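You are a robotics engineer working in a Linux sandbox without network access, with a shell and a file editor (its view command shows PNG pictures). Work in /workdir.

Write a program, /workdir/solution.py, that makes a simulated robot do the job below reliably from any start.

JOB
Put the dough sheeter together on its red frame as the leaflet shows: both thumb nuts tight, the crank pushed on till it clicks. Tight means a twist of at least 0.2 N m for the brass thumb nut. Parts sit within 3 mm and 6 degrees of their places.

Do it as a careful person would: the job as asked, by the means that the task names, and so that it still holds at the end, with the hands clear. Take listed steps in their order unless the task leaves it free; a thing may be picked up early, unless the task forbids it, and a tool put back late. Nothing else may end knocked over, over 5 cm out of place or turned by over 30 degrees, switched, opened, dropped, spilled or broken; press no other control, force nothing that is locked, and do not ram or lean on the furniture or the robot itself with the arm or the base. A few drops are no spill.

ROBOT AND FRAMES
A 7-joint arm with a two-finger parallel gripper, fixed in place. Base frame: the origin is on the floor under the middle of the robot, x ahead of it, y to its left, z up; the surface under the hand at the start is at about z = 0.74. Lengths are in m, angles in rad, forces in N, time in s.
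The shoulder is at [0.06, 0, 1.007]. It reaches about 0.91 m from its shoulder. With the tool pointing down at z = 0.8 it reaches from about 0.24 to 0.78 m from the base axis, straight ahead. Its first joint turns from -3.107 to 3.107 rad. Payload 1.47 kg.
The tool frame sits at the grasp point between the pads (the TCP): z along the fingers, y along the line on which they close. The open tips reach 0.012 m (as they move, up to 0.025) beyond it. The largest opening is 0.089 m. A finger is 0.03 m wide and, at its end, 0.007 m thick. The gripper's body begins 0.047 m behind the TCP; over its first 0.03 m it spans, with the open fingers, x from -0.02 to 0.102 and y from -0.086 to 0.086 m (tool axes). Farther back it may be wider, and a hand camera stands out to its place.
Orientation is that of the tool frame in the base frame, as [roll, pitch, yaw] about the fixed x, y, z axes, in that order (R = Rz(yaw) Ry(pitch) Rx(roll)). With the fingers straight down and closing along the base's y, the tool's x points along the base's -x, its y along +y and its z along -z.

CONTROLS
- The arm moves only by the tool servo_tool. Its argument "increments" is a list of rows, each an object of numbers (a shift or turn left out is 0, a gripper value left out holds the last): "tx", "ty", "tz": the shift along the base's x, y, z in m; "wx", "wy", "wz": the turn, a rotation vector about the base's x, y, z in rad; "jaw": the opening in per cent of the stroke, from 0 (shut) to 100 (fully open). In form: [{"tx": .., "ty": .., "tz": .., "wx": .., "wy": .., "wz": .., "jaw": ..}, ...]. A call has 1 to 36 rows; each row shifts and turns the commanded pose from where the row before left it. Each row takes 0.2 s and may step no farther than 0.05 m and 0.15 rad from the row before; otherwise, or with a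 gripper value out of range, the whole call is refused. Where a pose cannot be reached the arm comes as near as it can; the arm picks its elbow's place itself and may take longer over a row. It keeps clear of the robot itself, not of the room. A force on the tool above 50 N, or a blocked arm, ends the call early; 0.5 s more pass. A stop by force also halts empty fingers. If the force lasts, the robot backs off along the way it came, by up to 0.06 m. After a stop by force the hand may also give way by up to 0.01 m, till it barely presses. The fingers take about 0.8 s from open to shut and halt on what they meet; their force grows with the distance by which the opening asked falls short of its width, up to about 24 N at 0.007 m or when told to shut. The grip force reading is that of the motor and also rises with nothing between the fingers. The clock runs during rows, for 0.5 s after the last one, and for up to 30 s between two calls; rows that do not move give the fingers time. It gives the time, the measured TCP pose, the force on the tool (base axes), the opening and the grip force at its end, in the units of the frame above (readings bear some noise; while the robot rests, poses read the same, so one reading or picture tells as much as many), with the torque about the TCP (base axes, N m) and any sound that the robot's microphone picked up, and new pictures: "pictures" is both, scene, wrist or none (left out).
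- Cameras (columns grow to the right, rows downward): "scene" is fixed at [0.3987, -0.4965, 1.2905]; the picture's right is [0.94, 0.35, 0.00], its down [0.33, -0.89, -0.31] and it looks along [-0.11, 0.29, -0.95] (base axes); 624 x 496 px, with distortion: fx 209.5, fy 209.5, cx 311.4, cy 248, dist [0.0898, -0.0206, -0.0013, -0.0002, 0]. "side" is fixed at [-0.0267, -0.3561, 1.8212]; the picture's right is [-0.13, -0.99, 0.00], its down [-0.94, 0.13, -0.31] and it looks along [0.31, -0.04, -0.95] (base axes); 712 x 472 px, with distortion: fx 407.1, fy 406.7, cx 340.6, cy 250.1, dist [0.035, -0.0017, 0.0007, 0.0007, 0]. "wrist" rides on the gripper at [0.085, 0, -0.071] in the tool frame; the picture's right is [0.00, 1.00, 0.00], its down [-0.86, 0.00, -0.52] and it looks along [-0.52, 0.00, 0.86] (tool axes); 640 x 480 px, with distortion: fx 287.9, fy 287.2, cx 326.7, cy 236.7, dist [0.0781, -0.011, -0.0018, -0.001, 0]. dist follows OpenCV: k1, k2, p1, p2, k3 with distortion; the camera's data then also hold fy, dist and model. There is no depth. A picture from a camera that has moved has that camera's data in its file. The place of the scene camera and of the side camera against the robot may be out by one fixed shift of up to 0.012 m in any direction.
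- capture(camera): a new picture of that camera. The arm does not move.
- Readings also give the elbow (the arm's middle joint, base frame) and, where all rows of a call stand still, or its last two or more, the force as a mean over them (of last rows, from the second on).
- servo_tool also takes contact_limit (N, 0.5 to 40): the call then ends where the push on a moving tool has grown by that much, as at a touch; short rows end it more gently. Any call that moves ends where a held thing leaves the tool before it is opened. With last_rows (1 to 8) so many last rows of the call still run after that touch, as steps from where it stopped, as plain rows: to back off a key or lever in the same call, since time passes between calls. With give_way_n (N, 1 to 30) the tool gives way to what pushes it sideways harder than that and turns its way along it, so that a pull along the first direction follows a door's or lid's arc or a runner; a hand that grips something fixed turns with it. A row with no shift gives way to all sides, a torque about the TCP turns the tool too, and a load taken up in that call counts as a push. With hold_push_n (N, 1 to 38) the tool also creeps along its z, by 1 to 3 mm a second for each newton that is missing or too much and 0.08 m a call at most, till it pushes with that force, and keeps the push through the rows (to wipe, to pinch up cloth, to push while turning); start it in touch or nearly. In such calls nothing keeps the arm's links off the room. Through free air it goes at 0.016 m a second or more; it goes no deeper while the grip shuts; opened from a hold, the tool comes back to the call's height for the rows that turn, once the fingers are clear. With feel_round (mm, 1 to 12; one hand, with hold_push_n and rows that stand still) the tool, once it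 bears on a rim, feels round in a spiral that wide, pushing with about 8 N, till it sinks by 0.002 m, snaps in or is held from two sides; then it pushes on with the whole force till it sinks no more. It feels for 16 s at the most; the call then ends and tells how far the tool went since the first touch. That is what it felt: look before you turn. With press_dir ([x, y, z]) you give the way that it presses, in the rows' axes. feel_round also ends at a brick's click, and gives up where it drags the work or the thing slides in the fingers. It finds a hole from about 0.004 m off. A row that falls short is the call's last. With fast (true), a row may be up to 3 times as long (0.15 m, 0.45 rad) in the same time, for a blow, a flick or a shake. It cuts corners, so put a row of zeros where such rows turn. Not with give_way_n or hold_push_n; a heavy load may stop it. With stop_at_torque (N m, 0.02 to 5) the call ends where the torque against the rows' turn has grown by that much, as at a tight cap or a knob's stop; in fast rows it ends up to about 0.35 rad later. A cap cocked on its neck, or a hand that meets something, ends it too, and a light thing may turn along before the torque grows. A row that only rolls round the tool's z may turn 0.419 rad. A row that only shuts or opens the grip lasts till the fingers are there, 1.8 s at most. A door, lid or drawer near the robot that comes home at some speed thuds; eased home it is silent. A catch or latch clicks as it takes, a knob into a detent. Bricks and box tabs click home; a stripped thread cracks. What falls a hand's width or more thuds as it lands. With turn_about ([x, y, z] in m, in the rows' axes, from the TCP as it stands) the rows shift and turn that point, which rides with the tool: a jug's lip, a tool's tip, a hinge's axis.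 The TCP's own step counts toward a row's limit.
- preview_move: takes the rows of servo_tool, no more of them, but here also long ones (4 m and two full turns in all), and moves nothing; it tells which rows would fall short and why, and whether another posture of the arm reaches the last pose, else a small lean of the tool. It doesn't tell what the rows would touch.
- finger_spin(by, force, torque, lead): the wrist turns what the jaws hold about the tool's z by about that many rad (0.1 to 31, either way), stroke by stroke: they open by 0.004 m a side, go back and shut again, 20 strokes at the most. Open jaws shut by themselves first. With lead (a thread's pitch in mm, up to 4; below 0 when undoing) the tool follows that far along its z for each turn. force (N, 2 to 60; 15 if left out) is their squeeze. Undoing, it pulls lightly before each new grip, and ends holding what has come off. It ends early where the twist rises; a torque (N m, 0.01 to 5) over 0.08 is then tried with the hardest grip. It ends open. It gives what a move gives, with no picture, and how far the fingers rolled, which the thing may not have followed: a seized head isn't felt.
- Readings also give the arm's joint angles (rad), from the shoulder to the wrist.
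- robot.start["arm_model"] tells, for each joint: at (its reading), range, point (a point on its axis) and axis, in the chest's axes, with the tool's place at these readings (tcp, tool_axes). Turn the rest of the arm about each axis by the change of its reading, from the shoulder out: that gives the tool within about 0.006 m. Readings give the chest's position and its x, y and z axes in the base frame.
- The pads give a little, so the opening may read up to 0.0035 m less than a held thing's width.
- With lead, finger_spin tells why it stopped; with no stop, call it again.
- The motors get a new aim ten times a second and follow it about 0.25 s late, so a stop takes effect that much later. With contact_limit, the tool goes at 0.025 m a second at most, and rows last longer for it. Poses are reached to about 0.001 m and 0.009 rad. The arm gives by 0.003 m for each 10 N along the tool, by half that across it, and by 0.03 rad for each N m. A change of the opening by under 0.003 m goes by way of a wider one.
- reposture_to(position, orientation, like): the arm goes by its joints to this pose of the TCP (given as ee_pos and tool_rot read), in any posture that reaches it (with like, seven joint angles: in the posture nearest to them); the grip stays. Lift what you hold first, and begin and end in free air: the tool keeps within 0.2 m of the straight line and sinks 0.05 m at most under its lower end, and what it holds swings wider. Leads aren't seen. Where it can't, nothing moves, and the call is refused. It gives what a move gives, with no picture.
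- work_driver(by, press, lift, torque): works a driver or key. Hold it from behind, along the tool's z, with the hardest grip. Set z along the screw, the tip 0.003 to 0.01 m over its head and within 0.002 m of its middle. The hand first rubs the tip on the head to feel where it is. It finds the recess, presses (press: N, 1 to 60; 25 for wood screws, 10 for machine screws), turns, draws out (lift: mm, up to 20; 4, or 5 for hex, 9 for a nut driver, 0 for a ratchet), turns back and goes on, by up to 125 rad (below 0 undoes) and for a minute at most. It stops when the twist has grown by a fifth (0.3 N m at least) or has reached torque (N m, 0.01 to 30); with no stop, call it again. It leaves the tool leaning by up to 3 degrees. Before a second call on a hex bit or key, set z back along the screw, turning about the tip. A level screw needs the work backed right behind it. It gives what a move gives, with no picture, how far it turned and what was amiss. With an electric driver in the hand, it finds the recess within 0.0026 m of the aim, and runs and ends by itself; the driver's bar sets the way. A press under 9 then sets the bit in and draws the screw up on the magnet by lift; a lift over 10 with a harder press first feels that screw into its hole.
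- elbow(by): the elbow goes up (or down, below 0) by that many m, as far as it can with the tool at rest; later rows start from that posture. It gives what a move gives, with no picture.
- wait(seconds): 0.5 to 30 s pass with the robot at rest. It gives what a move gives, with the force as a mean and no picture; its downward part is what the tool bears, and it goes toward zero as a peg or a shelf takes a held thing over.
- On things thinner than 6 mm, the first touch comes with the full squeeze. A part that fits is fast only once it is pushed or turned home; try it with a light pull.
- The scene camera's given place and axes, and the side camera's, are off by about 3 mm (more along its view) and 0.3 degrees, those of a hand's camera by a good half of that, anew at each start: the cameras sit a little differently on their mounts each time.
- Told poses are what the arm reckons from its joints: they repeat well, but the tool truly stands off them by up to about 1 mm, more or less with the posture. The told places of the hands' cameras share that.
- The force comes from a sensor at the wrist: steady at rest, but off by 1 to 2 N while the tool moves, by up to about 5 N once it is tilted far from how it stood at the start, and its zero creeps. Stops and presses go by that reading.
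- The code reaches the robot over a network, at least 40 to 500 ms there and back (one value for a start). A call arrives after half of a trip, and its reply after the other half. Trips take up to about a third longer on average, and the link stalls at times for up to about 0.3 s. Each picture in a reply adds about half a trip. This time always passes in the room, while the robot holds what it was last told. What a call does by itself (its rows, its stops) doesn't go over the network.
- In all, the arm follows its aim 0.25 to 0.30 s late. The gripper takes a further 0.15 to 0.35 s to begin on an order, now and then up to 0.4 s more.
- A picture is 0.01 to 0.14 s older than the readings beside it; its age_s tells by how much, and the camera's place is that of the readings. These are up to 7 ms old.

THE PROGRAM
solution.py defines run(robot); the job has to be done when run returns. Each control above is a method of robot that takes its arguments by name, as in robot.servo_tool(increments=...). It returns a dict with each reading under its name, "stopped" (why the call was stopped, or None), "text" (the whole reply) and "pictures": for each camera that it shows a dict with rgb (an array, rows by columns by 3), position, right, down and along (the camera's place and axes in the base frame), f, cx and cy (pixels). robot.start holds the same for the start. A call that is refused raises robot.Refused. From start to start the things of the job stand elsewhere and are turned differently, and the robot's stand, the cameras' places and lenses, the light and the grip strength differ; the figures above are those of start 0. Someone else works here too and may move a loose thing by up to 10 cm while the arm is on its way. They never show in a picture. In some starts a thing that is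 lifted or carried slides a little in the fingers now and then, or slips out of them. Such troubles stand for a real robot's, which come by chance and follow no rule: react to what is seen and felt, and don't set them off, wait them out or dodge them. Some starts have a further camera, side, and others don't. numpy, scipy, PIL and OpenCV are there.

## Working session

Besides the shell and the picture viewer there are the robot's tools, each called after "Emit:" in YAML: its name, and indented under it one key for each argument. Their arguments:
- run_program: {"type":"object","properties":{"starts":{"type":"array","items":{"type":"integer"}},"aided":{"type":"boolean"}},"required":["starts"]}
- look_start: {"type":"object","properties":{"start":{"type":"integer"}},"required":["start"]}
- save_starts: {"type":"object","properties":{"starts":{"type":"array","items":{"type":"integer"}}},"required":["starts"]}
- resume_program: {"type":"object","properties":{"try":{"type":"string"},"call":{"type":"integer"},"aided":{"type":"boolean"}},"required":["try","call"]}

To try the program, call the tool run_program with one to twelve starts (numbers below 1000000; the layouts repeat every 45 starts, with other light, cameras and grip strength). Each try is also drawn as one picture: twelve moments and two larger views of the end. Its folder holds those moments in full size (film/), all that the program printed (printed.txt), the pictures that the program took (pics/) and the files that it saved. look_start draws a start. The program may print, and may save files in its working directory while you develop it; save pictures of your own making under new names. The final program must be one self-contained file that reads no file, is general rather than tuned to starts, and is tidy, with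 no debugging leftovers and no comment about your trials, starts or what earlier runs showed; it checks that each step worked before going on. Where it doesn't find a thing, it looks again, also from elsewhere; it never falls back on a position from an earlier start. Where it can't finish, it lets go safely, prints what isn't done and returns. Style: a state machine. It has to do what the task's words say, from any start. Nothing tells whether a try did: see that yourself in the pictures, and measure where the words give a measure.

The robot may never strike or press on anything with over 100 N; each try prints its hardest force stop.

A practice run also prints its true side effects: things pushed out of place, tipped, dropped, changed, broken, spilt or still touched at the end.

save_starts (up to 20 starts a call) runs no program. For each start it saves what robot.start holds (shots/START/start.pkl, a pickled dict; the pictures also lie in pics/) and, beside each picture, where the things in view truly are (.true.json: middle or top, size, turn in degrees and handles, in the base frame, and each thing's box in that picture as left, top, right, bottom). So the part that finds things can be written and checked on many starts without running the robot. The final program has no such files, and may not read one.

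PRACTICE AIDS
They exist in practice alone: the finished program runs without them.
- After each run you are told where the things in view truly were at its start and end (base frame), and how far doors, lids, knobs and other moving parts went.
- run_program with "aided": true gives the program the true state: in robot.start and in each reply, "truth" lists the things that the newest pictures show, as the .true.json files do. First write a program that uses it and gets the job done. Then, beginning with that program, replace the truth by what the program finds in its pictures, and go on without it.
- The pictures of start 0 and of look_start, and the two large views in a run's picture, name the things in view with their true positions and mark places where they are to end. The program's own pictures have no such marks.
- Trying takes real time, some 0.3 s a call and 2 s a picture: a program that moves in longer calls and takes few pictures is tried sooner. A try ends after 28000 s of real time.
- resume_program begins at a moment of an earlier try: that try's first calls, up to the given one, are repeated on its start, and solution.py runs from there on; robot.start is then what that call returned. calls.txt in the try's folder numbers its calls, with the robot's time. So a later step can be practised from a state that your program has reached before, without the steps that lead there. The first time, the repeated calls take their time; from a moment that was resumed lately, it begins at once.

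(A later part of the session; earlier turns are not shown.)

```bash
cd /workdir; for r in 48 51 53 46; do python3 lg.py "038_start$r" | tail -12 | cut -c1-400; ls runs/038_start$r | grep -E 'find' | tail -12 | tr '\n' ' '; echo; done; cat m.py; cat tmp/data.py; cat tmp/drop.py
```

```text
 plan 1.2 g0.7 p0.3/10 p0.2/10 blue block: L0.57 H0.54 #145heard: thud !! blue block, carry: TEST DROP 1/12 == recover blue block == find blue block
 plan 1.0 g0.7 p0.1/10 p0.2/10 blue block: L0.58 H0.56 H0.47 H0.37 lower[0.5,-0.2,0.1] C0.35/0.36,9.8mm,44 C0.41/0.41,0.2mm,10
 plan 0.1 g0.0 p0.1/0 p0.0/0 short roller: L0.32 H0.44 !! short roller, carry: TEST DROP 1/14 == recover short roller == find short roller == find short roller == find short roller
 !! short roller, choose: the hand finds no way to take it == recover short roller == find short roller
 !! short roller, choose: the hand finds no way to take it == recover short roller == find short roller
 !! short roller, choose: the hand finds no way to take it == recover short roller == find short roller
 !! short roller, choose: the hand finds no way to take it == recover short roller == find short roller == find short roller == find short roller
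 !! short roller, choose: the hand finds no way to take it == recover short roller == find short roller
 !! short roller, choose: the hand finds no way to take it == recover short roller == find short roller
 !! short roller, choose: the hand finds no way to take it == recover short roller == find short roller
 !! short roller, choose: the hand finds no way to take it == recover short roller == find short roller
 !! short roller, choose: the hand finds no way to take it !! left: [(short roller, 1), (white block, 2)]
v_254_find.jpg v_255_find.jpg v_256_find.jpg v_258_find.jpg v_259_find.jpg v_260_find.jpg v_262_find.jpg v_263_find.jpg v_264_find.jpg v_266_find.jpg v_267_find.jpg v_268_find.jpg 
 plan 0.8 g0.4 p0.1/10 p0.3/10 blue block: L0.57 H0.56 !! blue block, carry: TEST DROP 11/18 == recover blue block == find blue block
 plan 0.8 g0.4 p0.1/10 p0.3/10 blue block: L0.59 H0.58 H0.52 H0.5 lower[-0.2,-0.5,-0.4] C0.42/0.44,1.7mm,12
 plan 0.0 g0.0 p0.0/0 p0.0/0 short roller: L0.39 H0.51 !! short roller, carry: TEST DROP 2/16 == recover short roller == find short roller == find short roller == find short roller
 plan 1.0 g0.2 p0.7/0 p0.0/0 short roller: L0.36 !! short roller, grasp: the fingers did not close on the part == recover short roller
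 plan 1.1 g0.2 p0.9/0 p0.0/0 short roller: L0.2 !! short roller, approach: it is not where it was == recover short roller == find short roller
 plan 0.4 g0.2 p0.1/0 p0.0/0 short roller: L0.39 !! short roller, grasp: the fingers did not close on the part == recover short roller
 plan 0.4 g0.2 p0.1/0 p0.0/0 short roller: L-0.14 !! short roller, approach: it is not where it was == recover short roller == find short roller
 !! short roller, choose: the hand finds no way to take it == recover short roller == find short roller
 !! short roller, choose: the hand finds no way to take it == recover short roller == find short roller
 !! short roller, choose: the hand finds no way to take it == recover short roller == find short roller
 !! short roller, choose: the hand finds no way to take it == recover short roller == find short roller
 !! short roller, choose: the hand finds no way to take it !! left: [(short roller, 1), (white block, 2)]
v_243_find.jpg v_244_find.jpg v_245_find.jpg v_247_find.jpg v_248_find.jpg v_249_find.jpg v_251_find.jpg v_252_find.jpg v_253_find.jpg v_255_find.jpg v_256_find.jpg v_257_find.jpg 
 plan 3.6 g1.3 p1.6/0 p0.7/0 crumb tray: L0.5 H0.42 H0.56 H0.55 leant[0.4,0.2,2.0] lower[-0.3,0.4,0.1] C0.63/0.64,1.1mm,9
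 plan 2.0 g1.0 p0.1/10 p1.0/10 white block: L0.53 H0.59 H0.59 H0.58 lower[-0.4,-0.1,-0.1] C0.42/0.41,1.0mm,13
 plan 3.8 g0.7 p1.9/0 p1.3/0 white block: L0.56 !! white block, grasp: the fingers did not close on the part == recover white block
 plan 3.8 g0.7 p1.9/0 p1.3/0 white block: L-0.3 !! white block, approach: it is not where it was == recover white block == find white block
 plan 3.5 g0.7 p1.6/0 p1.3/0 white block: L0.58 H0.55 H0.56 H0.56 lower[0.9,0.3,-0.4] C0.41/0.41,1.2mm,22
 plan 1.9 g0.0 p0.0/0 p1.9/12 long drive roller: L0.46 H0.53 H0.46 H0.57 lower[-0.1,-0.3,0.3] C0.54/0.51,2.4mm,61
 plan 0.6 g0.4 p0.1/10 p0.2/10 blue block: L0.58 H0.6 H0.56 H0.55 lower[-0.2,-0.2,0.1] C0.49/0.5,0.8mm,30
 plan 0.7 g0.6 p0.1/0 p0.0/0 blue block: L0.54 H0.57 H0.54 H0.53 lower[0.1,0.1,0.1] C0.48/0.48,0.5mm,27
 plan 0.1 g0.0 p0.0/0 p0.1/0 short roller: L0.39 H0.52 !! short roller, carry: TEST DROP 7/12 == recover short roller == find short roller == find short roller == find short roller
 !! short roller, choose: the hand finds no way to take it == recover short roller == find short roller == find short roller == find short roller
 plan 3.6 g2.0 p0.8/23 p0.7/20 short roller: L0.12 !! short roller, approach: it is not where it was == recover short roller == find short roller
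 plan 1.4 g0.2 p0.6/20 p0.5/20 short roller: L0.08 !! short roller, approach: it is not where it was == recover short roller == find short roller == find short roller == find short roller == find short roller == find short roller == find short roller !! the short roller is nowhere to be seen == finish short roller !! not done: 1 x short roller, 2 x white block, 2 x feed table, 1 x top bridge, 2 x 
v_271_find.jpg v_273_find.jpg v_275_find.jpg v_277_find.jpg v_279_find.jpg v_281_find.jpg v_283_find.jpg v_285_find.jpg v_287_find.jpg v_289_find.jpg v_290_find.jpg v_291_find.jpg 
 plan 15.8 g0.0 p0.1/10 p15.7/10 blue block: L0.49 H0.68 == set_down blue block H0.61
 plan 16.1 g0.3 p5.0/50 p10.8/40 blue block: L0.61 H0.67 == set_down blue block H0.67
 plan 8.3 g0.7 p2.0/40 p5.6/50 blue block: L0.58 H0.48 H0.5 H0.53 lower[-0.0,-0.3,-0.7] C0.41/0.44,0.6mm,43
 plan 0.3 g0.0 p0.1/0 p0.2/0 short roller: L0.44 H0.45 H0.55 H0.54 lower[0.3,-0.4,0.4] C0.55/0.56,1.2mm,14
 plan 2.4 g1.3 p0.4/20 p0.7/20 white block: L0.54 H0.51 !! white block, carry: TEST DROP 6/16 == recover white block == find white block
 plan 2.4 g1.3 p0.4/20 p0.7/20 white block: L0.57 H0.46 H0.49 H0.45 lower[-0.1,-0.0,0.1] C0.51/0.53,1.1mm,6
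 plan 2.4 g1.3 p0.4/20 p0.7/20 white block: L0.53 H0.46 H0.56 H0.49 lower[-0.3,0.5,-0.3] C0.56/0.55,0.2mm,13
 plan 0.8 g0.1 p0.7/0 p0.0/0 feed table: L0.28 H0.52 H0.42 H0.53 leant[0.2,0.4,2.1] lower[-0.6,-0.3,1.0] C0.5/0.53,1.6mm,29
 plan 1.0 g0.1 p1.0/0 p0.0/0 feed table: L0.48 H0.53 H0.59 H0.61 leant[-0.2,1.0,3.2] lower[0.4,0.2,-0.7] C0.52/0.5,1.8mm,35
 plan 1.0 g0.1 p1.0/0 p0.0/0
 plan 1.2 g0.2 p0.9/0 p0.2/0 top bridge: L0.48 H0.55 !! top bridge, carry: TEST DROP 11/18 == recover top bridge == find top bridge
 !! top bridge, choose: the hand finds no way to take it == recover top bridge == find top bridge == find top bridge == find top bridge == find top bridge == find top bridge == find top bridge !! the top bridge is nowhere to be seen == finish top bridge !! not done: 1 x top bridge, 2 x thumb nut, 1 x crank !! left: [(top bridge, 1), (thumb nut, 2)]
v_318_find.jpg v_320_find.jpg v_322_find.jpg v_324_find.jpg v_326_find.jpg v_328_find.jpg v_330_find.jpg v_332_find.jpg v_334_find.jpg v_336_find.jpg v_337_find.jpg v_340_find.jpg 
import sys,cv2,numpy as np,glob
# m.py run cols [crop=x0,y0,x1,y1] [k=scale] names...
run=sys.argv[1]; cols=int(sys.argv[2]); crop=None; k=1; ims=[]
for a in sys.argv[3:]:
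    if a.startswith('crop='): crop=list(map(int,a[5:].split(','))); continue
    if a.startswith('k='): k=float(a[2:]); continue
    if a.startswith('run='): run=a[4:]; continue
    fs=sorted(glob.glob(f'/workdir/runs/{run}*/'+(f'v_{a}*.jpg' if a[0]!='p' else f'pics/{a[1:]}*wrist.png')))
    for f in fs:
        im=cv2.imread(f)
        if crop: im=im[crop[1]:crop[3],crop[0]:crop[2]]
        im=cv2.resize(im,None,fx=k,fy=k,interpolation=cv2.INTER_CUBIC if k>1 else cv2.INTER_AREA)
        if crop or a[0]=='p': cv2.putText(im,f.split('/')[-1][:9],(5,20),0,0.6,(0,255,255),2)
        ims.append(im)
while len(ims)%cols: ims.append(ims[0]*0)
cv2.imwrite('/workdir/tmp/a.png',np.vstack([np.hstack(ims[i:i+cols]) for i in range(0,len(ims),cols)]))
import sys; sys.path.insert(0,'/workdir')
from prog import *
import pickle,json,glob
STARTS=[0,1,2,3,6,7,8,9,10,11,12,13]
def toolof(r):
    T=pose(r['ee_pos']); T[:3,:3]=Rotation.from_euler('xyz',r['tool_rot']).as_matrix(); return T
def viewof(r,err=np.eye(4)): return View(r['pictures']['wrist'],err,toolof(r),r['gripper_width'])
def survey(s):
    st,log=pickle.load(open(sorted(glob.glob(f'/workdir/runs/*_start{s}/survey.pkl'))[-1],'rb'))
    return st,[viewof(r) for r in log]
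def truth(s):
    best={}
    L=max((json.load(open(f))['things'] for f in glob.glob(f'/workdir/shots/{s}/pics/*.true.json')),key=len)
    out=[]
    for t in L:
        n=t['name']; c=t['centre']; T=pose((c[0],c[1],0.74),(0,0,np.radians(t['yaw'])))
        k={'sheeter frame':'frame','crumb tray':'tray','long drive roller':'drive','short roller':'idler','white bearing block':'white','blue gap block':'blue','feed table':'table','top bridge':'bridge','brass thumb nut':'nut','crank':'crank'}[n]
        if k=='white' and t['tilt']>90: T=T@shift(0,0,0.02)@rot_x(np.pi)
        if k=='crank': T=T@shift(-0.02)
        if k=='drive': T=T@rot_z(-np.pi/2)@shift(-0.011,0,0.0227)
        if k=='idler': T=T@rot_z(-np.pi/2)@shift(0,0,0.0227)
        out.append((k,T))
    return out
SH=dict(frame=Shape(frame_solids()),tray=Shape(tray_solids()),drive=Shape(roller_solids(True)),idler=Shape(roller_solids(False)),white=Shape(block_solids(20,False),1),blue=Shape(block_solids(31.5,True),1),table=Shape(table_solids()),bridge=Shape(bridge_solids()),nut=Shape(nut_solids(),1),crank=Shape(crank_solids(),1.5))
def overlay(v,items,k=1,box=None,gain=1):
    im=np.clip(v.image*gain,0,255).astype(np.uint8); x0,y0=0,0
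    if box is not None: x0,y0,x1,y1=box; im=im[y0:y1,x0:x1]
    im=cv2.resize(im,None,fx=k,fy=k,interpolation=cv2.INTER_CUBIC)
    for it in items:
        S,T=it[:2]; px=v.outline(S,T,it[2] if len(it)>2 else ())[1]
        for p in px:
            q=(p-[x0,y0]+0.5)*k-0.5; cv2.circle(im,(int(q[0]*16),int(q[1]*16)),8,(0,255,0),-1,cv2.LINE_AA,4)
    return im
def save(ims,cols,f='/workdir/tmp/a.png'):
    ims=list(ims)
    while len(ims)%cols: ims.append(ims[0]*0)
    cv2.imwrite(f,np.vstack([np.hstack(ims[i:i+cols]) for i in range(0,len(ims),cols)])[...,::-1])
np.set_printoptions(precision=2,suppress=True,linewidth=200)
KINDS={k.name:k for k in (FRAME,LEAFLET,REST,TIN,TRAY,WHITE,BLUE,DRIVE,IDLER,FEED,BRIDGE,NUT,CRANK)}
def dump(run):
    D=pickle.load(open(glob.glob(f'/workdir/runs/{run}*/dump.pkl')[0],'rb'))
    err=[d['err'] for d in D if 'err' in d]; err=err[0] if err else np.eye(4)
    for d in D: d['view']=View(d['pic'],err,d['tool'],d['opening'])
    return D
def scene_at(D,i):
    sc=Scene([d['view'] for d in D[:11]])
    for n,p,s,_ in D[i]['things']: sc.add(KINDS[n],p).seat=s
    return sc
def chain(run):
    return Kinematics(pickle.load(open('/workdir/shots/2/start.pkl','rb')))
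def job_at(run,call):
    import os; cwd=os.getcwd(); os.chdir('/workdir/tmp')
    import solution as S; os.chdir(cwd)
    class R: start=pickle.load(open('/workdir/shots/2/start.pkl','rb')); Refused=KeyError
    job=S.Job(R); S.thaw(job,pickle.load(open(glob.glob(f'/workdir/runs/{run}*/st_{call}.pkl')[0],'rb'))); return S,job
def mapim(S,job,spots=()):
    sc=job.scene; im=np.dstack([sc.top*80+sc.bare*80]*3).astype(np.uint8)
    for t in sc.things:
        for p in apply(t.pose,t.shape.probes): cv2.circle(im,((p[:2]-MAP_CORNER)/MAP_CELL).astype(int).tolist(),1,(255,255,0) if t is job.part else (255,0,0),-1)
    for p in spots: cv2.circle(im,((p[:2]-MAP_CORNER)/MAP_CELL).astype(int).tolist(),4,(0,255,0),-1)
    cv2.circle(im,((-MAP_CORNER)/MAP_CELL).astype(int).tolist(),6,(0,0,255),-1)
    return im[::-1]
# dry drop test: every part is dropped somewhere along its way in a random lying
from dry import *
import copy
def snapshot(job):
    return dict(th=[(t,t.pose.copy(),t.seat,t.disturbed) for t in job.scene.things],steps=[(s,list(s.seats)) for s in job.steps],T=job.arm.robot.T.copy(),w=job.arm.robot.w,reply=job.arm.reply,
      at={k:getattr(job,k) for k in('part','plan','place','held','setbacks','misfits','pending','missing')},bare=job.scene.bare.copy(),sp=list(job.planner.spurned))
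def restore(job,d):
    job.scene.things=[t for t,*_ in d['th']]
    for t,p,s,u in d['th']: t.pose,t.seat,t.disturbed=p.copy(),s,u
    job.steps=[s for s,_ in d['steps']]
    for s,x in d['steps']: s.seats=list(x)
    job.arm.robot.T=d['T'].copy(); job.arm.robot.w=d['w']; job.arm.reply=d['reply']; job.__dict__.update(d['at']); job.scene.bare=d['bare'].copy(); job.planner.spurned=list(d['sp'])
def fall(job,rng,li=None):
    p=job.part; sc=job.scene; a=apply(job.plan.pick.goal.pose,p.shape.middle); b=apply(job.goal.pose,p.shape.middle)
    sc.things.remove(p)
    for _ in range(200):
        u=rng.uniform(0,0.8); spot=a+u*(b-a)+rng.normal(0,0.02,3)
        i=rng.integers(len(p.kind.tumbled)) if li is None else li
        lv=sc.levels(spot)[-1]
        T=shift(*spot[:2],lv)@rot_z(rng.uniform(0,6.28))@p.kind.tumbled[i]
        if sc.has_room(p.kind,T,0.0007) and (lv<0.013 or all(abs(sc.levels(spot+d)[-1]-lv)<0.002 for d in np.array([[1,0,0],[-1,0,0],[0,1,0],[0,-1,0]])*0.008)): break
    sc.things.append(p); p.pose=T; p.disturbed=True; job.held=None
    near=min((gap(p.shape,T,t.shape,t.pose,0.1),t.kind.name) for t in sc.things if t is not p)
    return f"{p.kind.name} L{i} lv{lv*1000:.0f} r{np.linalg.norm((p.middle-job.arm.chain.shoulder)[:2]):.2f} gap{near[0]*1000:.0f}{near[1].split()[-1]}"
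def case(job,rng,li=None):
    d=snapshot(job); job.msg=[]; t=time.time(); head=fall(job,rng,li); T=job.part.pose.copy()
    job.arm.robot.T=moved(job.arm.robot.T,(0.97-job.arm.robot.T[2,3])*UP); job.arm.robot.w=0.05; job.arm.reply=job.arm.robot.reply()
    done=[]
    def hook(job,state):
        if state==job.tick_off or state==job.check: done.append(1); return lambda:None
    S.print=lambda *a:job.msg.append('!'+' '.join(map(str,a)))
    m=go(job,job.choose,hook); restore(job,d)
    return ('ok  ' if done else 'FAIL')+f" {head} | {m[:200]} {time.time()-t:.0f}s"
def walk(n,each):
    job=layout(n); state=job.choose_crank_side; k=0
    while state:
        S.print=lambda *a:None
        if state==job.carry and job.goal.seat is not None: each(job,k); k+=1
        state=job.advance(state)
if __name__=='__main__':
    seed=int(sys.argv[1])
    for n in map(int,sys.argv[2:]):
        walk(n,lambda job,k:print(n,k,case(job,np.random.default_rng([seed,n,k])),flush=True))
```

```bash
cd /workdir; python3 m.py 038_start48 3 254_find 255_find 256_find run=038_start51 255_find 256_find 257_find
```

```text
(no output)
```

View /workdir/tmp/a.png

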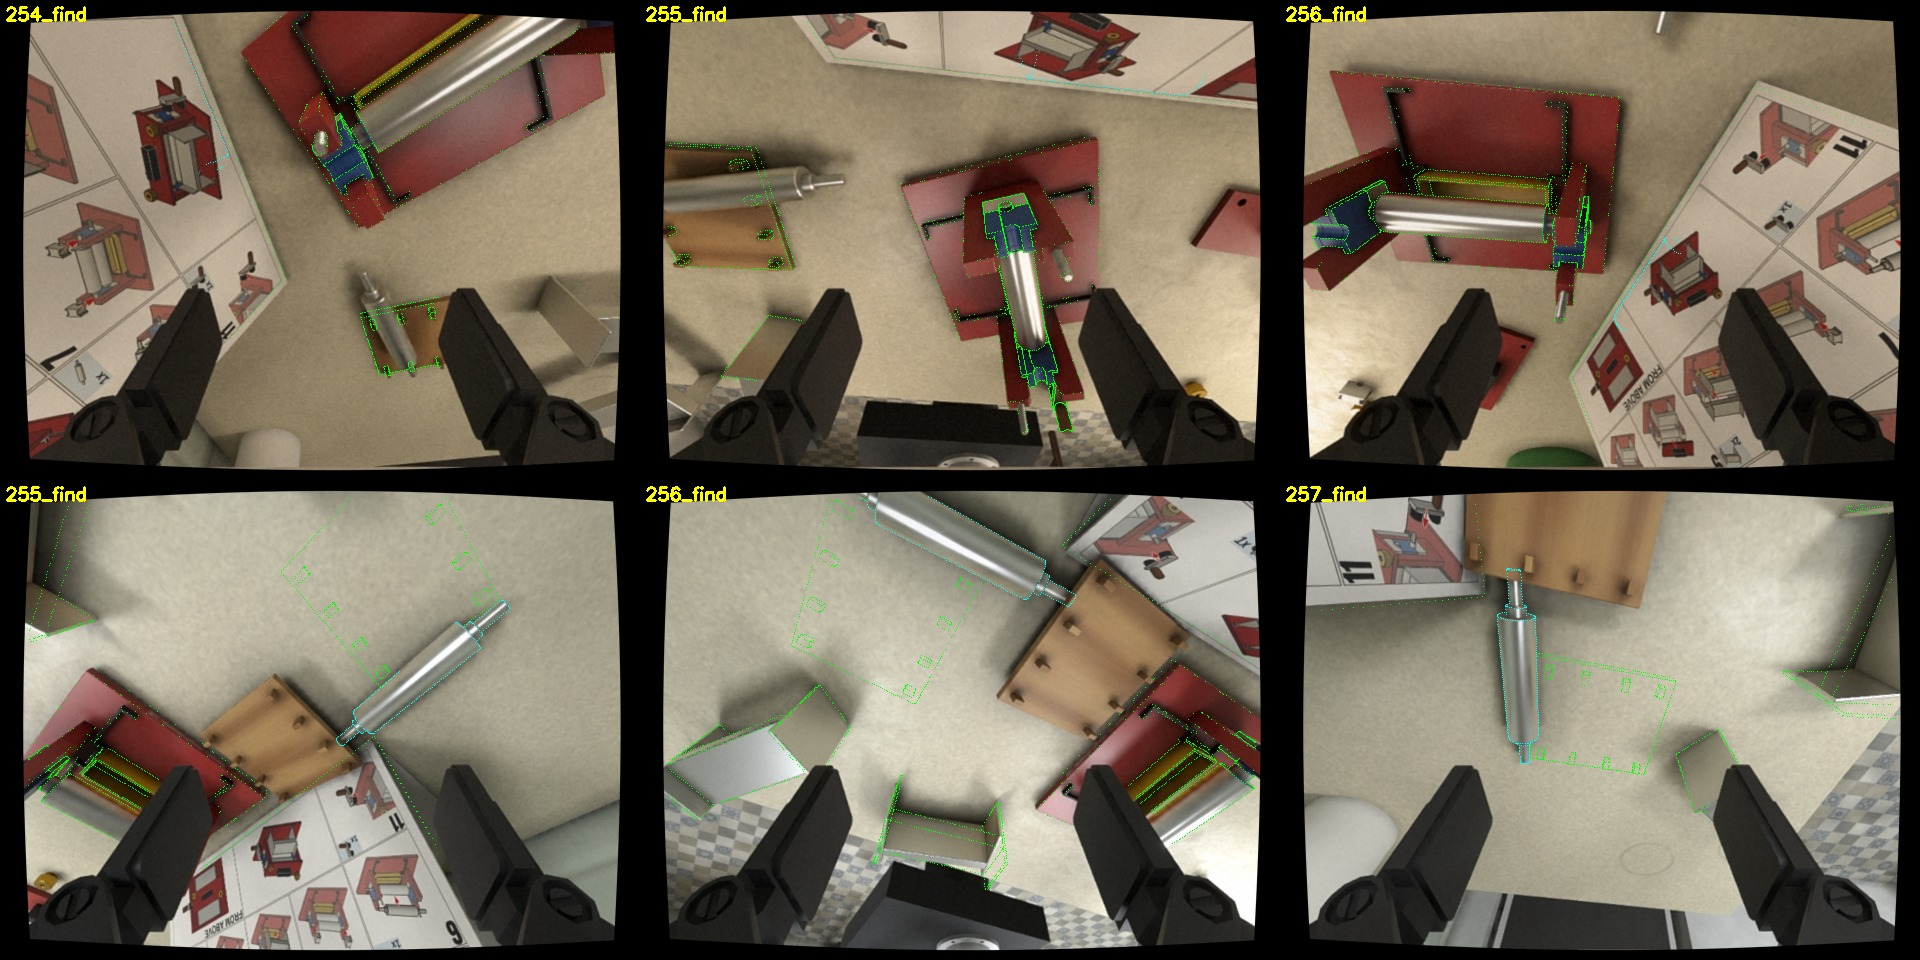

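```bash
cd /workdir; grep -n "TEST DROP" runs/038_start51/log.txt; python3 lg.py 038_start51 196-240 | cut -c1-260
```

```text
155:!! white block, carry: TEST DROP 2/26
220:!! long drive roller, carry: TEST DROP 10/16
319:!! blue block, carry: TEST DROP 11/18
380:!! short roller, carry: TEST DROP 2/16
##### 038_start51
 #196 t562.2 servo2 [537.9 -228.1 1100.3] F [-0.5 -0.6 0.4] M [0.1 -0.02 0.02] w88.8 q357 [-0.03 -0.01 0. ] el 1.31 PIC 
 #197 t564.5 repos0 [376.8 -425.2 1100.3] F [-0.3 -0.6 -0.2] M [0.09 -0.03 0.02] w88.8  
 #198 t566.4 servo2 [374.6 -425.1 1100.4] F [-0.4 -0.4 0.2] M [0.09 -0.03 0.02] w88.8 q357 [-0.02 -0.01 0. ] el 1.3 PIC 
 #199 t568.7 repos0 [140. -523.3 1100.1] F [-0.7 -0.7 0. ] M [0.12 -0.09 0.04] w88.8  
 #200 t570.6 servo2 [137.1 -523.8 1100. ] F [-0.5 -0.6 0.1] M [0.1 -0.05 0.02] w88.8  PIC 
 #201 t572.8 repos0 [211.6 -683. 1140.3] F [-0.8 -0.6 0. ] M [0.08 -0.08 0.08] w88.8  
 #202 t574.7 servo2 [211.9 -682. 1140.2] F [-0.6 -0.6 0.2] M [0.1 -0.05 0.06] w88.8  PIC 
 #203 t576.3 repos0 [560.5 -489.7 1140.8] F [-0.4 -0.6 -0.4] M [0.04 -0.08 0.06] w88.8  
 #204 t577.4 servo2 [558.1 -489.9 1139.9] F [-0.2 -0.7 -0.2] M [0.07 -0.03 0.05] w88.8  PIC 
 #205 t579.1 repos0 [746.2 -137.6 1140.5] F [-0.3 -0.6 0.6] M [0.08 0.04 0.05] w88.8 q357 [-0.02 0.01 0. ] el 1.28 
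 #206 t580.2 servo2 [745.3 -139.1 1140.6] F [-0.1 -0.5 0.1] M [0.07 0. 0.05] w88.8 q357 [-0.02 0.01 -0. ] el 1.28 PIC 
 #207 t582.6 repos0 [711.3 256.2 1140.9] F [0. -0.6 0.1] M [0.07 0.01 0.05] w88.8  
 #208 t584.5 servo2 [710.5 258.7 1139.4] F [-0.3 -0.2 0.3] M [0.03 -0.01 0. ] w88.8  PIC 
 #209 t586.1 repos0 [465. 571.1 1140.2] F [0.1 -0.3 -0.1] M [0.05 0.01 0.03] w88.8  
 #210 t587.2 servo2 [466.6 570.5 1140.2] F [0.2 -0.6 0.1] M [0.08 0.02 0.04] w88.8 q357 [0.02 -0.01 0. ] el 1.28 PIC 
 #211 t589.1 repos0 [376.9 386.7 1100. ] F [-0.1 -0.5 -0.1] M [0.1 -0.01 -0.01] w88.8 q357 [0.01 0. -0. ] el 1.3 
 fallen 0.36 [0.63 0.34 0.76 -0.07 -0.08 1.68]
== find short roller cpu193 MB497
 #212 t598.0 servo15 [593.5 316.6 950.2] F [-0.3 -0.6 -0.2] M [0.11 -0.03 -0.02] w88.8  PIC 
 #213 t602.2 servo17 [592.8 316. 950.3] F [0.1 -0.7 0.1] M [0.12 0.03 -0.02] w88.8  PIC 
 #214 t606.4 servo17 [593.5 316.3 950.7] F [-0.8 -0.7 0.3] M [0.12 -0.11 -0.01] w88.8  PIC 
 #215 t607.6 elbow0 {by: 0.3} [593.3 316.4 950.4] F [-0.3 -0.3 0. ] M [0.07 -0.04 -0.01] w88.8  out of reach, approached as far as the arm can: row 1
 #216 t608.5 servo1 [593.2 316.6 950.3] F [-0.3 -0.6 -0.1] M [0.1 -0.04 -0.01] w88.8  PIC 
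 fallen 0.47 [0.63 0.34 0.76 0. -0. 1.69]
== choose short roller cpu207 MB497
 plan 1.0 grasp 0.2 pick 0.7 tilt 0 open 46 place 0.0 tilt 0
== approach short roller cpu208 MB497
 #217 t629.3 servo26 [627.1 350.3 836.1] F [-0.2 -0.7 -0.1] M [0.11 -0.02 -0.01] w46.1  
 #218 t630.4 servo2 [626.7 349.5 836.3] F [-0.6 -0.6 0.4] M [0.11 -0.08 -0.02] w46.1  PIC 
 look 0.36 [0.4 0.49 -0.02 -0. 0.14 -1.79]
 plan 0.8 grasp 0.0 pick 0.8 tilt 0 open 46 place 0.0 tilt 0
== grasp short roller cpu209 MB497
 #219 t633.0 servo1 [628.1 338.4 817.2] F [-0.2 -0.3 -0.2] M [0.07 -0.02 -0.02] w46.1  
 #220 t635.3 servo8 {cl: 8} [628.4 338.9 777.4] F [-0.3 -0.5 0. ] M [0.1 -0.04 -0.01] w46.1  
 #221 t637.2 servo1 [628.3 338.9 777.6] F [0.3 -0.4 -0.3] M [0.07 0.04 -0.02] w42.0  
!! short roller, grasp: the fingers did not close on the part
== recover short roller cpu209 MB497
 #222 t640.4 servo11 [628.7 338.5 931.4] F [-0.3 -0.5 -0.2] M [0.1 -0.03 -0.01] w0.0 q357 [0.14 -0.09 -1.1 ] el 1.19 stopped in row 11: the held thing left the tool
== choose short roller cpu209 MB497
 plan 1.1 grasp 0.2 pick 0.9 tilt 0 open 46 place 0.0 tilt 0
== approach short roller cpu210 MB497
 #223 t643.8 servo5 [626.4 350.5 835.3] F [0.1 -0.6 0.5] M [0.11 0.02 -0.01] w46.1  
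 #224 t644.9 servo2 [626.6 350.3 836.9] F [0. -0.5 -0.2] M [0.09 0. -0.01] w46.1  PIC 
 look 0.2 [-13.58 3.12 -0.01 -0.01 0.11 161.12]
!! short roller, approach: it is not where it was
 plan 1.1 grasp 0.2 pick 0.9 tilt 0 open 46 place 0.0 tilt 0
== recover short roller cpu211 MB497
 #225 t647.9 servo7 [626.2 350.5 930.6] F [0. -0.6 -0.1] M [0.1 0.01 -0.02] w46.1  
== find short roller cpu211 MB497
 #226 t650.8 servo8 [593.2 317. 930.7] F [0. -0.5 -0.1] M [0.09 0. -0.01] w88.3 q357 [0.29 -0.17 -1.8 ] el 1.23 PIC 
 #227 t655.0 servo17 [593.1 317.2 930.5] F [-0.2 -0.4 0.2] M [0.09 -0.03 -0.02] w88.3  PIC 
 #228 t659.2 servo17 [592.8 317. 930.2] F [-0.2 -0.4 -0.1] M [0.09 -0.03 -0.02] w88.3  PIC 
 fallen 0.42 [0.63 0.31 0.76 -0. 0. 1.85]
== choose short roller cpu228 MB497
 plan 0.4 grasp 0.2 pick 0.1 tilt 0 open 46 place 0.0 tilt 0
== approach short roller cpu229 MB497
 #229 t683.4 servo27 [633.1 301.4 836.5] F [-0.7 -0.7 -0.1] M [0.12 -0.11 -0.02] w46.3  
 #230 t684.5 servo2 [634.1 300.7 835.7] F [-0.3 -0.7 -0.2] M [0.12 -0.03 -0.01] w46.3  PIC 
 look 0.39 [0.36 0.39 0. -0. 0.11 -1.65]
 plan 0.4 grasp 0.2 pick 0.1 tilt 0 open 46 place 0.0 tilt 0
== grasp short roller cpu231 MB497
 #231 t687.3 servo1 [632.4 300.9 816. ] F [-0.7 -0.7 0.2] M [0.14 -0.1 -0.01] w46.3  
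 #232 t689.6 servo8 {cl: 8} [633.2 300.5 777.1] F [-0.4 -0.4 0.2] M [0.09 -0.05 0. ] w46.3  
 #233 t691.4 servo1 [633.3 301. 777.5] F [0. -0.8 0.5] M [0.05 0.08 0. ] w41.3  
!! short roller, grasp: the fingers did not close on the part
== recover short roller cpu231 MB497
 #234 t692.9 servo1 [633.3 301. 777.4] F [0.2 -0.4 0.1] M [0.12 -0.08 -0.04] w41.3  
 #235 t695.9 servo11 [633.7 301.4 926.8] F [-0.6 -0.6 0.6] M [0.12 -0.09 -0.02] w37.7  stopped in row 11: the held thing left the tool
== choose short roller cpu231 MB497
 plan 0.4 grasp 0.2 pick 0.1 tilt 0 open 46 place 0.0 tilt 0
== approach short roller cpu231 MB497
 #236 t698.8 servo5 [632.4 300.4 835.9] F [-0.6 -0.1 -0.2] M [0.05 -0.08 -0.02] w45.6  
 #237 t699.9 servo2 [632.8 301.7 836.3] F [-0.5 -0.6 0.2] M [0.11 -0.06 -0.01] w45.6  PIC 
 look -0.14 [-8.61 -1.8 -0.02 0.13 -0.25 -824.57]
!! short roller, approach: it is not where it was
 plan 0.4 grasp 0.2 pick 0.1 tilt 0 open 46 place 0.0 tilt 0
== recover short roller cpu232 MB497
 #238 t702.5 servo7 [633.1 301.3 930.3] F [-0.3 -0.6 -0.2] M [0.1 -0.04 -0.02] w45.6  
== find short roller cpu232 MB497
 #239 t705.2 servo7 [603.8 298.5 930.5] F [-0.5 -0.8 0.1] M [0.14 -0.07 -0.02] w88.8  PIC 
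 #240 t709.4 servo17 [603.6 298.3 930.3] F [-0.5 -0.7 -0.3] M [0.13 -0.07 -0.02] w88.8  PIC 
```

```bash
cd /workdir; python3 m.py 038_start51 3 212_ 213_ 218_ 224_ 230_ 237_
```

```text
(no output)
```

View /workdir/tmp/a.png

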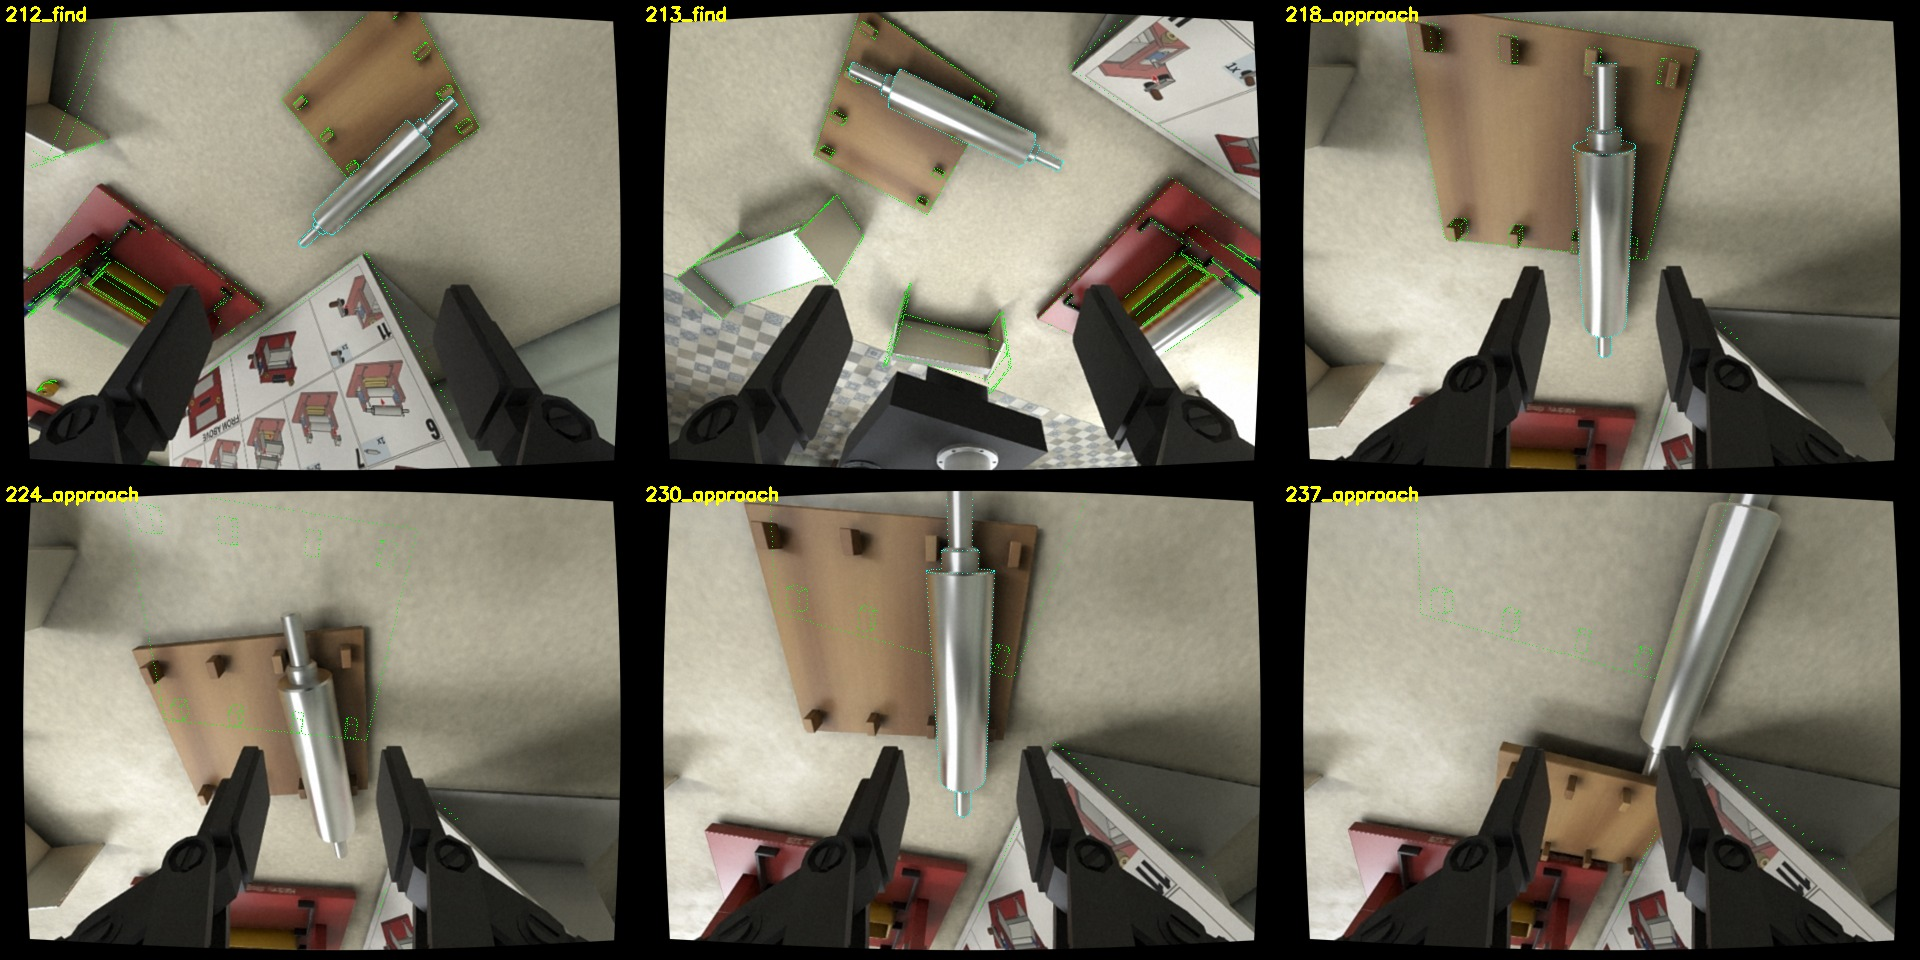

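```bash
cd /workdir; for r in 48 53 46; do grep -nE "TEST DROP|fallen|== find|^!!" runs/038_start$r/log.txt | tail -42 | cut -c1-150 | awk '/TEST DROP/{p=1} p' | tail -36; echo; done; ls runs/038_start48 runs/038_start53 runs/038_start46 | grep find | tr '\n' ' '
```

```text
375:== find short roller cpu178 MB497
379:   fallen 0.31 [ 0.64  0.27  0.76  0.   -0.    1.79]
380:== find short roller cpu193 MB497
405:   fallen 0.34 [ 0.64  0.27  0.76 -0.06 -0.11  1.79]
406:== find short roller cpu198 MB497
410:   fallen 0.4 [ 0.92  0.11  0.76 -0.    0.    2.78]
412:!! short roller, choose: the hand finds no way to take it
415:== find short roller cpu210 MB497
419:   fallen 0.41 [ 0.77 -0.02  0.75 -0.    0.    1.58]
421:!! short roller, choose: the hand finds no way to take it
424:== find short roller cpu225 MB497
428:   fallen 0.4 [ 0.77  0.07  0.76  0.   -0.    1.61]
430:!! short roller, choose: the hand finds no way to take it
433:== find short roller cpu237 MB497
437:   fallen 0.42 [ 0.77 -0.02  0.75 -0.    0.    1.58]
439:!! short roller, choose: the hand finds no way to take it
442:== find short roller cpu252 MB497
446:   fallen 0.32 [ 0.77 -0.04  0.75  0.   -0.    1.51]
447:== find short roller cpu277 MB497
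472:   fallen 0.31 [ 0.64  0.27  0.76 -0.08 -0.15  1.78]
473:== find short roller cpu283 MB497
479:   fallen 0.39 [ 0.94  0.1   0.76 -0.    0.    2.79]
481:!! short roller, choose: the hand finds no way to take it
484:== find short roller cpu293 MB497
488:   fallen 0.4 [ 0.77 -0.02  0.75 -0.    0.    1.59]
490:!! short roller, choose: the hand finds no way to take it
493:== find short roller cpu304 MB497
497:   fallen 0.39 [ 0.77  0.08  0.76  0.   -0.    1.61]
499:!! short roller, choose: the hand finds no way to take it
502:== find short roller cpu314 MB497
506:   fallen 0.39 [ 0.77 -0.02  0.75 -0.    0.    1.58]
508:!! short roller, choose: the hand finds no way to take it
511:== find short roller cpu323 MB497
515:   fallen 0.38 [ 0.77  0.07  0.76 -0.   -0.    1.61]
517:!! short roller, choose: the hand finds no way to take it
518:!! left: [('short roller', 1), ('white block', 2)]

312:!! short roller, carry: TEST DROP 7/12
316:== find short roller cpu155 MB484
320:   fallen 0.31 [ 0.6   0.16  0.77  0.   -0.    1.57]
321:== find short roller cpu172 MB484
346:   fallen 0.15 [ 0.37  0.39  0.75  0.   -0.    1.3 ]
347:== find short roller cpu179 MB484
351:   fallen 0.34 [ 0.96 -0.04  0.75 -0.    0.    2.62]
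353:!! short roller, choose: the hand finds no way to take it
356:== find short roller cpu211 MB484
362:   fallen 0.22 [ 0.39  0.38  0.75 -0.    0.    1.54]
363:== find short roller cpu219 MB484
388:   fallen 0.15 [ 0.37  0.39  0.75  0.   -0.    1.31]
389:== find short roller cpu226 MB484
397:   fallen 0.34 [ 0.63 -0.56  0.75  0.    0.    3.14]
404:!! short roller, approach: it is not where it was
408:== find short roller cpu237 MB484
414:   fallen 0.39 [ 0.28 -0.08  0.76 -0.    0.    1.56]
421:!! short roller, approach: it is not where it was
425:== find short roller cpu240 MB484
433:   fallen 0.3 [ 0.41 -0.56  0.76  0.   -0.    0.01]
434:== find short roller cpu253 MB484
459:   fallen 0.22 [ 0.36  0.38  0.75 -0.    0.    1.23]
460:== find short roller cpu262 MB484
464:   fallen 0.23 [ 0.77  0.08  0.76  0.   -0.    1.82]
465:== find short roller cpu279 MB484
490:   fallen 0.2 [ 0.38  0.39  0.76 -0.    0.    1.44]
491:== find short roller cpu288 MB484
495:   fallen 0.21 [ 0.78  0.03  0.76 -0.    0.    1.72]
496:== find short roller cpu304 MB484
497:!! the short roller is nowhere to be seen
499:!! not done: 1 x short roller, 2 x white block, 2 x feed table, 1 x top bridge, 2 x thumb nut, 1 x crank
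501:!! left: [('short roller', 1), ('white block', 2)]

202:!! blue block, carry: TEST DROP 6/11
206:== find blue block cpu106 MB499
210:   fallen 0.54 [ 0.35 -0.17  0.74 -0.    0.    1.18]
263:!! blue block, carry: TEST DROP 3/19
267:== find blue block cpu118 MB499
271:   fallen 0.64 [ 0.64 -0.23  0.75 -0.14  1.57  0.14]
409:!! white block, carry: TEST DROP 6/16
413:== find white block cpu247 MB499
417:   fallen 0.61 [ 0.56 -0.28  0.76  3.14 -0.07  0.  ]
592:!! top bridge, carry: TEST DROP 11/18
596:== find top bridge cpu285 MB499
600:   fallen 0.37 [ 0.77 -0.17  0.74 -0.   -0.    1.6 ]
602:!! top bridge, choose: the hand finds no way to take it
605:== find top bridge cpu304 MB499
609:   fallen 0.16 [ 0.77 -0.14  0.74  0.   -0.    1.58]
610:== find top bridge cpu340 MB499
635:   fallen -0.03 [ 0.62 -0.19  0.77 -2.24 -2.21 -0.  ]
636:== find top bridge cpu347 MB499
644:   fallen 0.16 [ 0.77 -0.15  0.74  0.   -0.    1.57]
645:== find top bridge cpu402 MB499
670:   fallen 0.1 [ 0.62 -0.17  0.77 -2.14 -2.3   0.  ]
671:== find top bridge cpu409 MB499
677:   fallen 0.23 [ 0.77 -0.17  0.74  0.   -0.    1.57]
678:== find top bridge cpu460 MB499
679:!! the top bridge is nowhere to be seen
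681:!! not done: 1 x top bridge, 2 x thumb nut, 1 x crank
683:!! left: [('top bridge', 1), ('thumb nut', 2)]

v_102_find.jpg v_103_find.jpg v_104_find.jpg v_129_find.jpg v_130_find.jpg v_131_find.jpg v_197_find.jpg v_198_find.jpg v_199_find.jpg v_274_find.jpg v_275_find.jpg v_276_find.jpg v_278_find.jpg v_279_find.jpg v_280_find.jpg v_283_find.jpg v_285_find.jpg v_287_find.jpg v_289_find.jpg v_291_find.jpg v_293_find.jpg v_295_find.jpg v_297_find.jpg v_299_find.jpg v_301_find.jpg v_303_find.jpg v_305_find.jpg v_308_find.jpg v_311_find.jpg v_314_find.jpg v_316_find.jpg v_318_find.jpg v_320_find.jpg v_322_find.jpg v_324_find.jpg v_326_find.jpg v_328_find.jpg v_330_find.jpg v_332_find.jpg v_334_find.jpg v_336_find.jpg v_337_find.jpg v_340_find.jpg v_074_find.jpg v_075_find.jpg v_076_find.jpg v_106_find.jpg v_107_find.jpg v_108_find.jpg v_148_find.jpg v_149_find.jpg v_150_find.jpg v_178_find.jpg v_179_find.jpg v_180_find.jpg v_183_find.jpg v_185_find.jpg v_187_find.jpg v_189_find.jpg v_191_find.jpg v_193_find.jpg v_195_find.jpg v_197_find.jpg v_199_find.jpg v_201_find.jpg v_203_find.jpg v_205_find.jpg v_206_find.jpg v_207_find.jpg v_209_find.jpg v_210_find.jpg v_211_find.jpg v_213_find.jpg v_214_find.jpg v_215_find.jpg v_217_find.jpg v_218_find.jpg v_219_find.jpg v_221_find.jpg v_222_find.jpg v_223_find.jpg v_226_find.jpg v_228_find.jpg v_230_find.jpg v_232_find.jpg v_234_find.jpg v_236_find.jpg v_238_find.jpg v_240_find.jpg v_242_find.jpg v_244_find.jpg v_246_find.jpg v_250_find.jpg v_251_find.jpg v_252_find.jpg v_254_find.jpg v_255_find.jpg v_256_find.jpg v_258_find.jpg v_259_find.jpg v_260_find.jpg v_262_find.jpg v_263_find.jpg v_264_find.jpg v_266_find.jpg v_267_find.jpg v_268_find.jpg v_078_find.jpg v_079_find.jpg v_080_find.jpg v_153_find.jpg v_154_find.jpg v_155_find.jpg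 v_158_find.jpg v_160_find.jpg v_162_find.jpg v_164_find.jpg v_166_find.jpg v_168_find.jpg v_170_find.jpg v_172_find.jpg v_174_find.jpg v_176_find.jpg v_178_find.jpg v_180_find.jpg v_181_find.jpg v_182_find.jpg v_184_find.jpg v_185_find.jpg v_188_find.jpg v_191_find.jpg v_193_find.jpg v_195_find.jpg v_197_find.jpg v_199_find.jpg v_201_find.jpg v_203_find.jpg v_205_find.jpg v_207_find.jpg v_209_find.jpg v_211_find.jpg v_213_find.jpg v_216_find.jpg v_219_find.jpg v_223_find.jpg v_224_find.jpg v_227_find.jpg v_233_find.jpg v_234_find.jpg v_237_find.jpg v_240_find.jpg v_242_find.jpg v_244_find.jpg v_246_find.jpg v_248_find.jpg v_250_find.jpg v_252_find.jpg v_254_find.jpg v_256_find.jpg v_258_find.jpg v_260_find.jpg v_262_find.jpg v_263_find.jpg v_264_find.jpg v_267_find.jpg v_269_find.jpg v_271_find.jpg v_273_find.jpg v_275_find.jpg v_277_find.jpg v_279_find.jpg v_281_find.jpg v_283_find.jpg v_285_find.jpg v_287_find.jpg v_289_find.jpg v_290_find.jpg v_291_find.jpg 
```

```bash
cd /workdir; python3 m.py 038_start48 3 178_find 179_find 180_find run=038_start53 153_find 154_find 155_find run=038_start46 274_find 275_find 276_find
```

```text
(no output)
```

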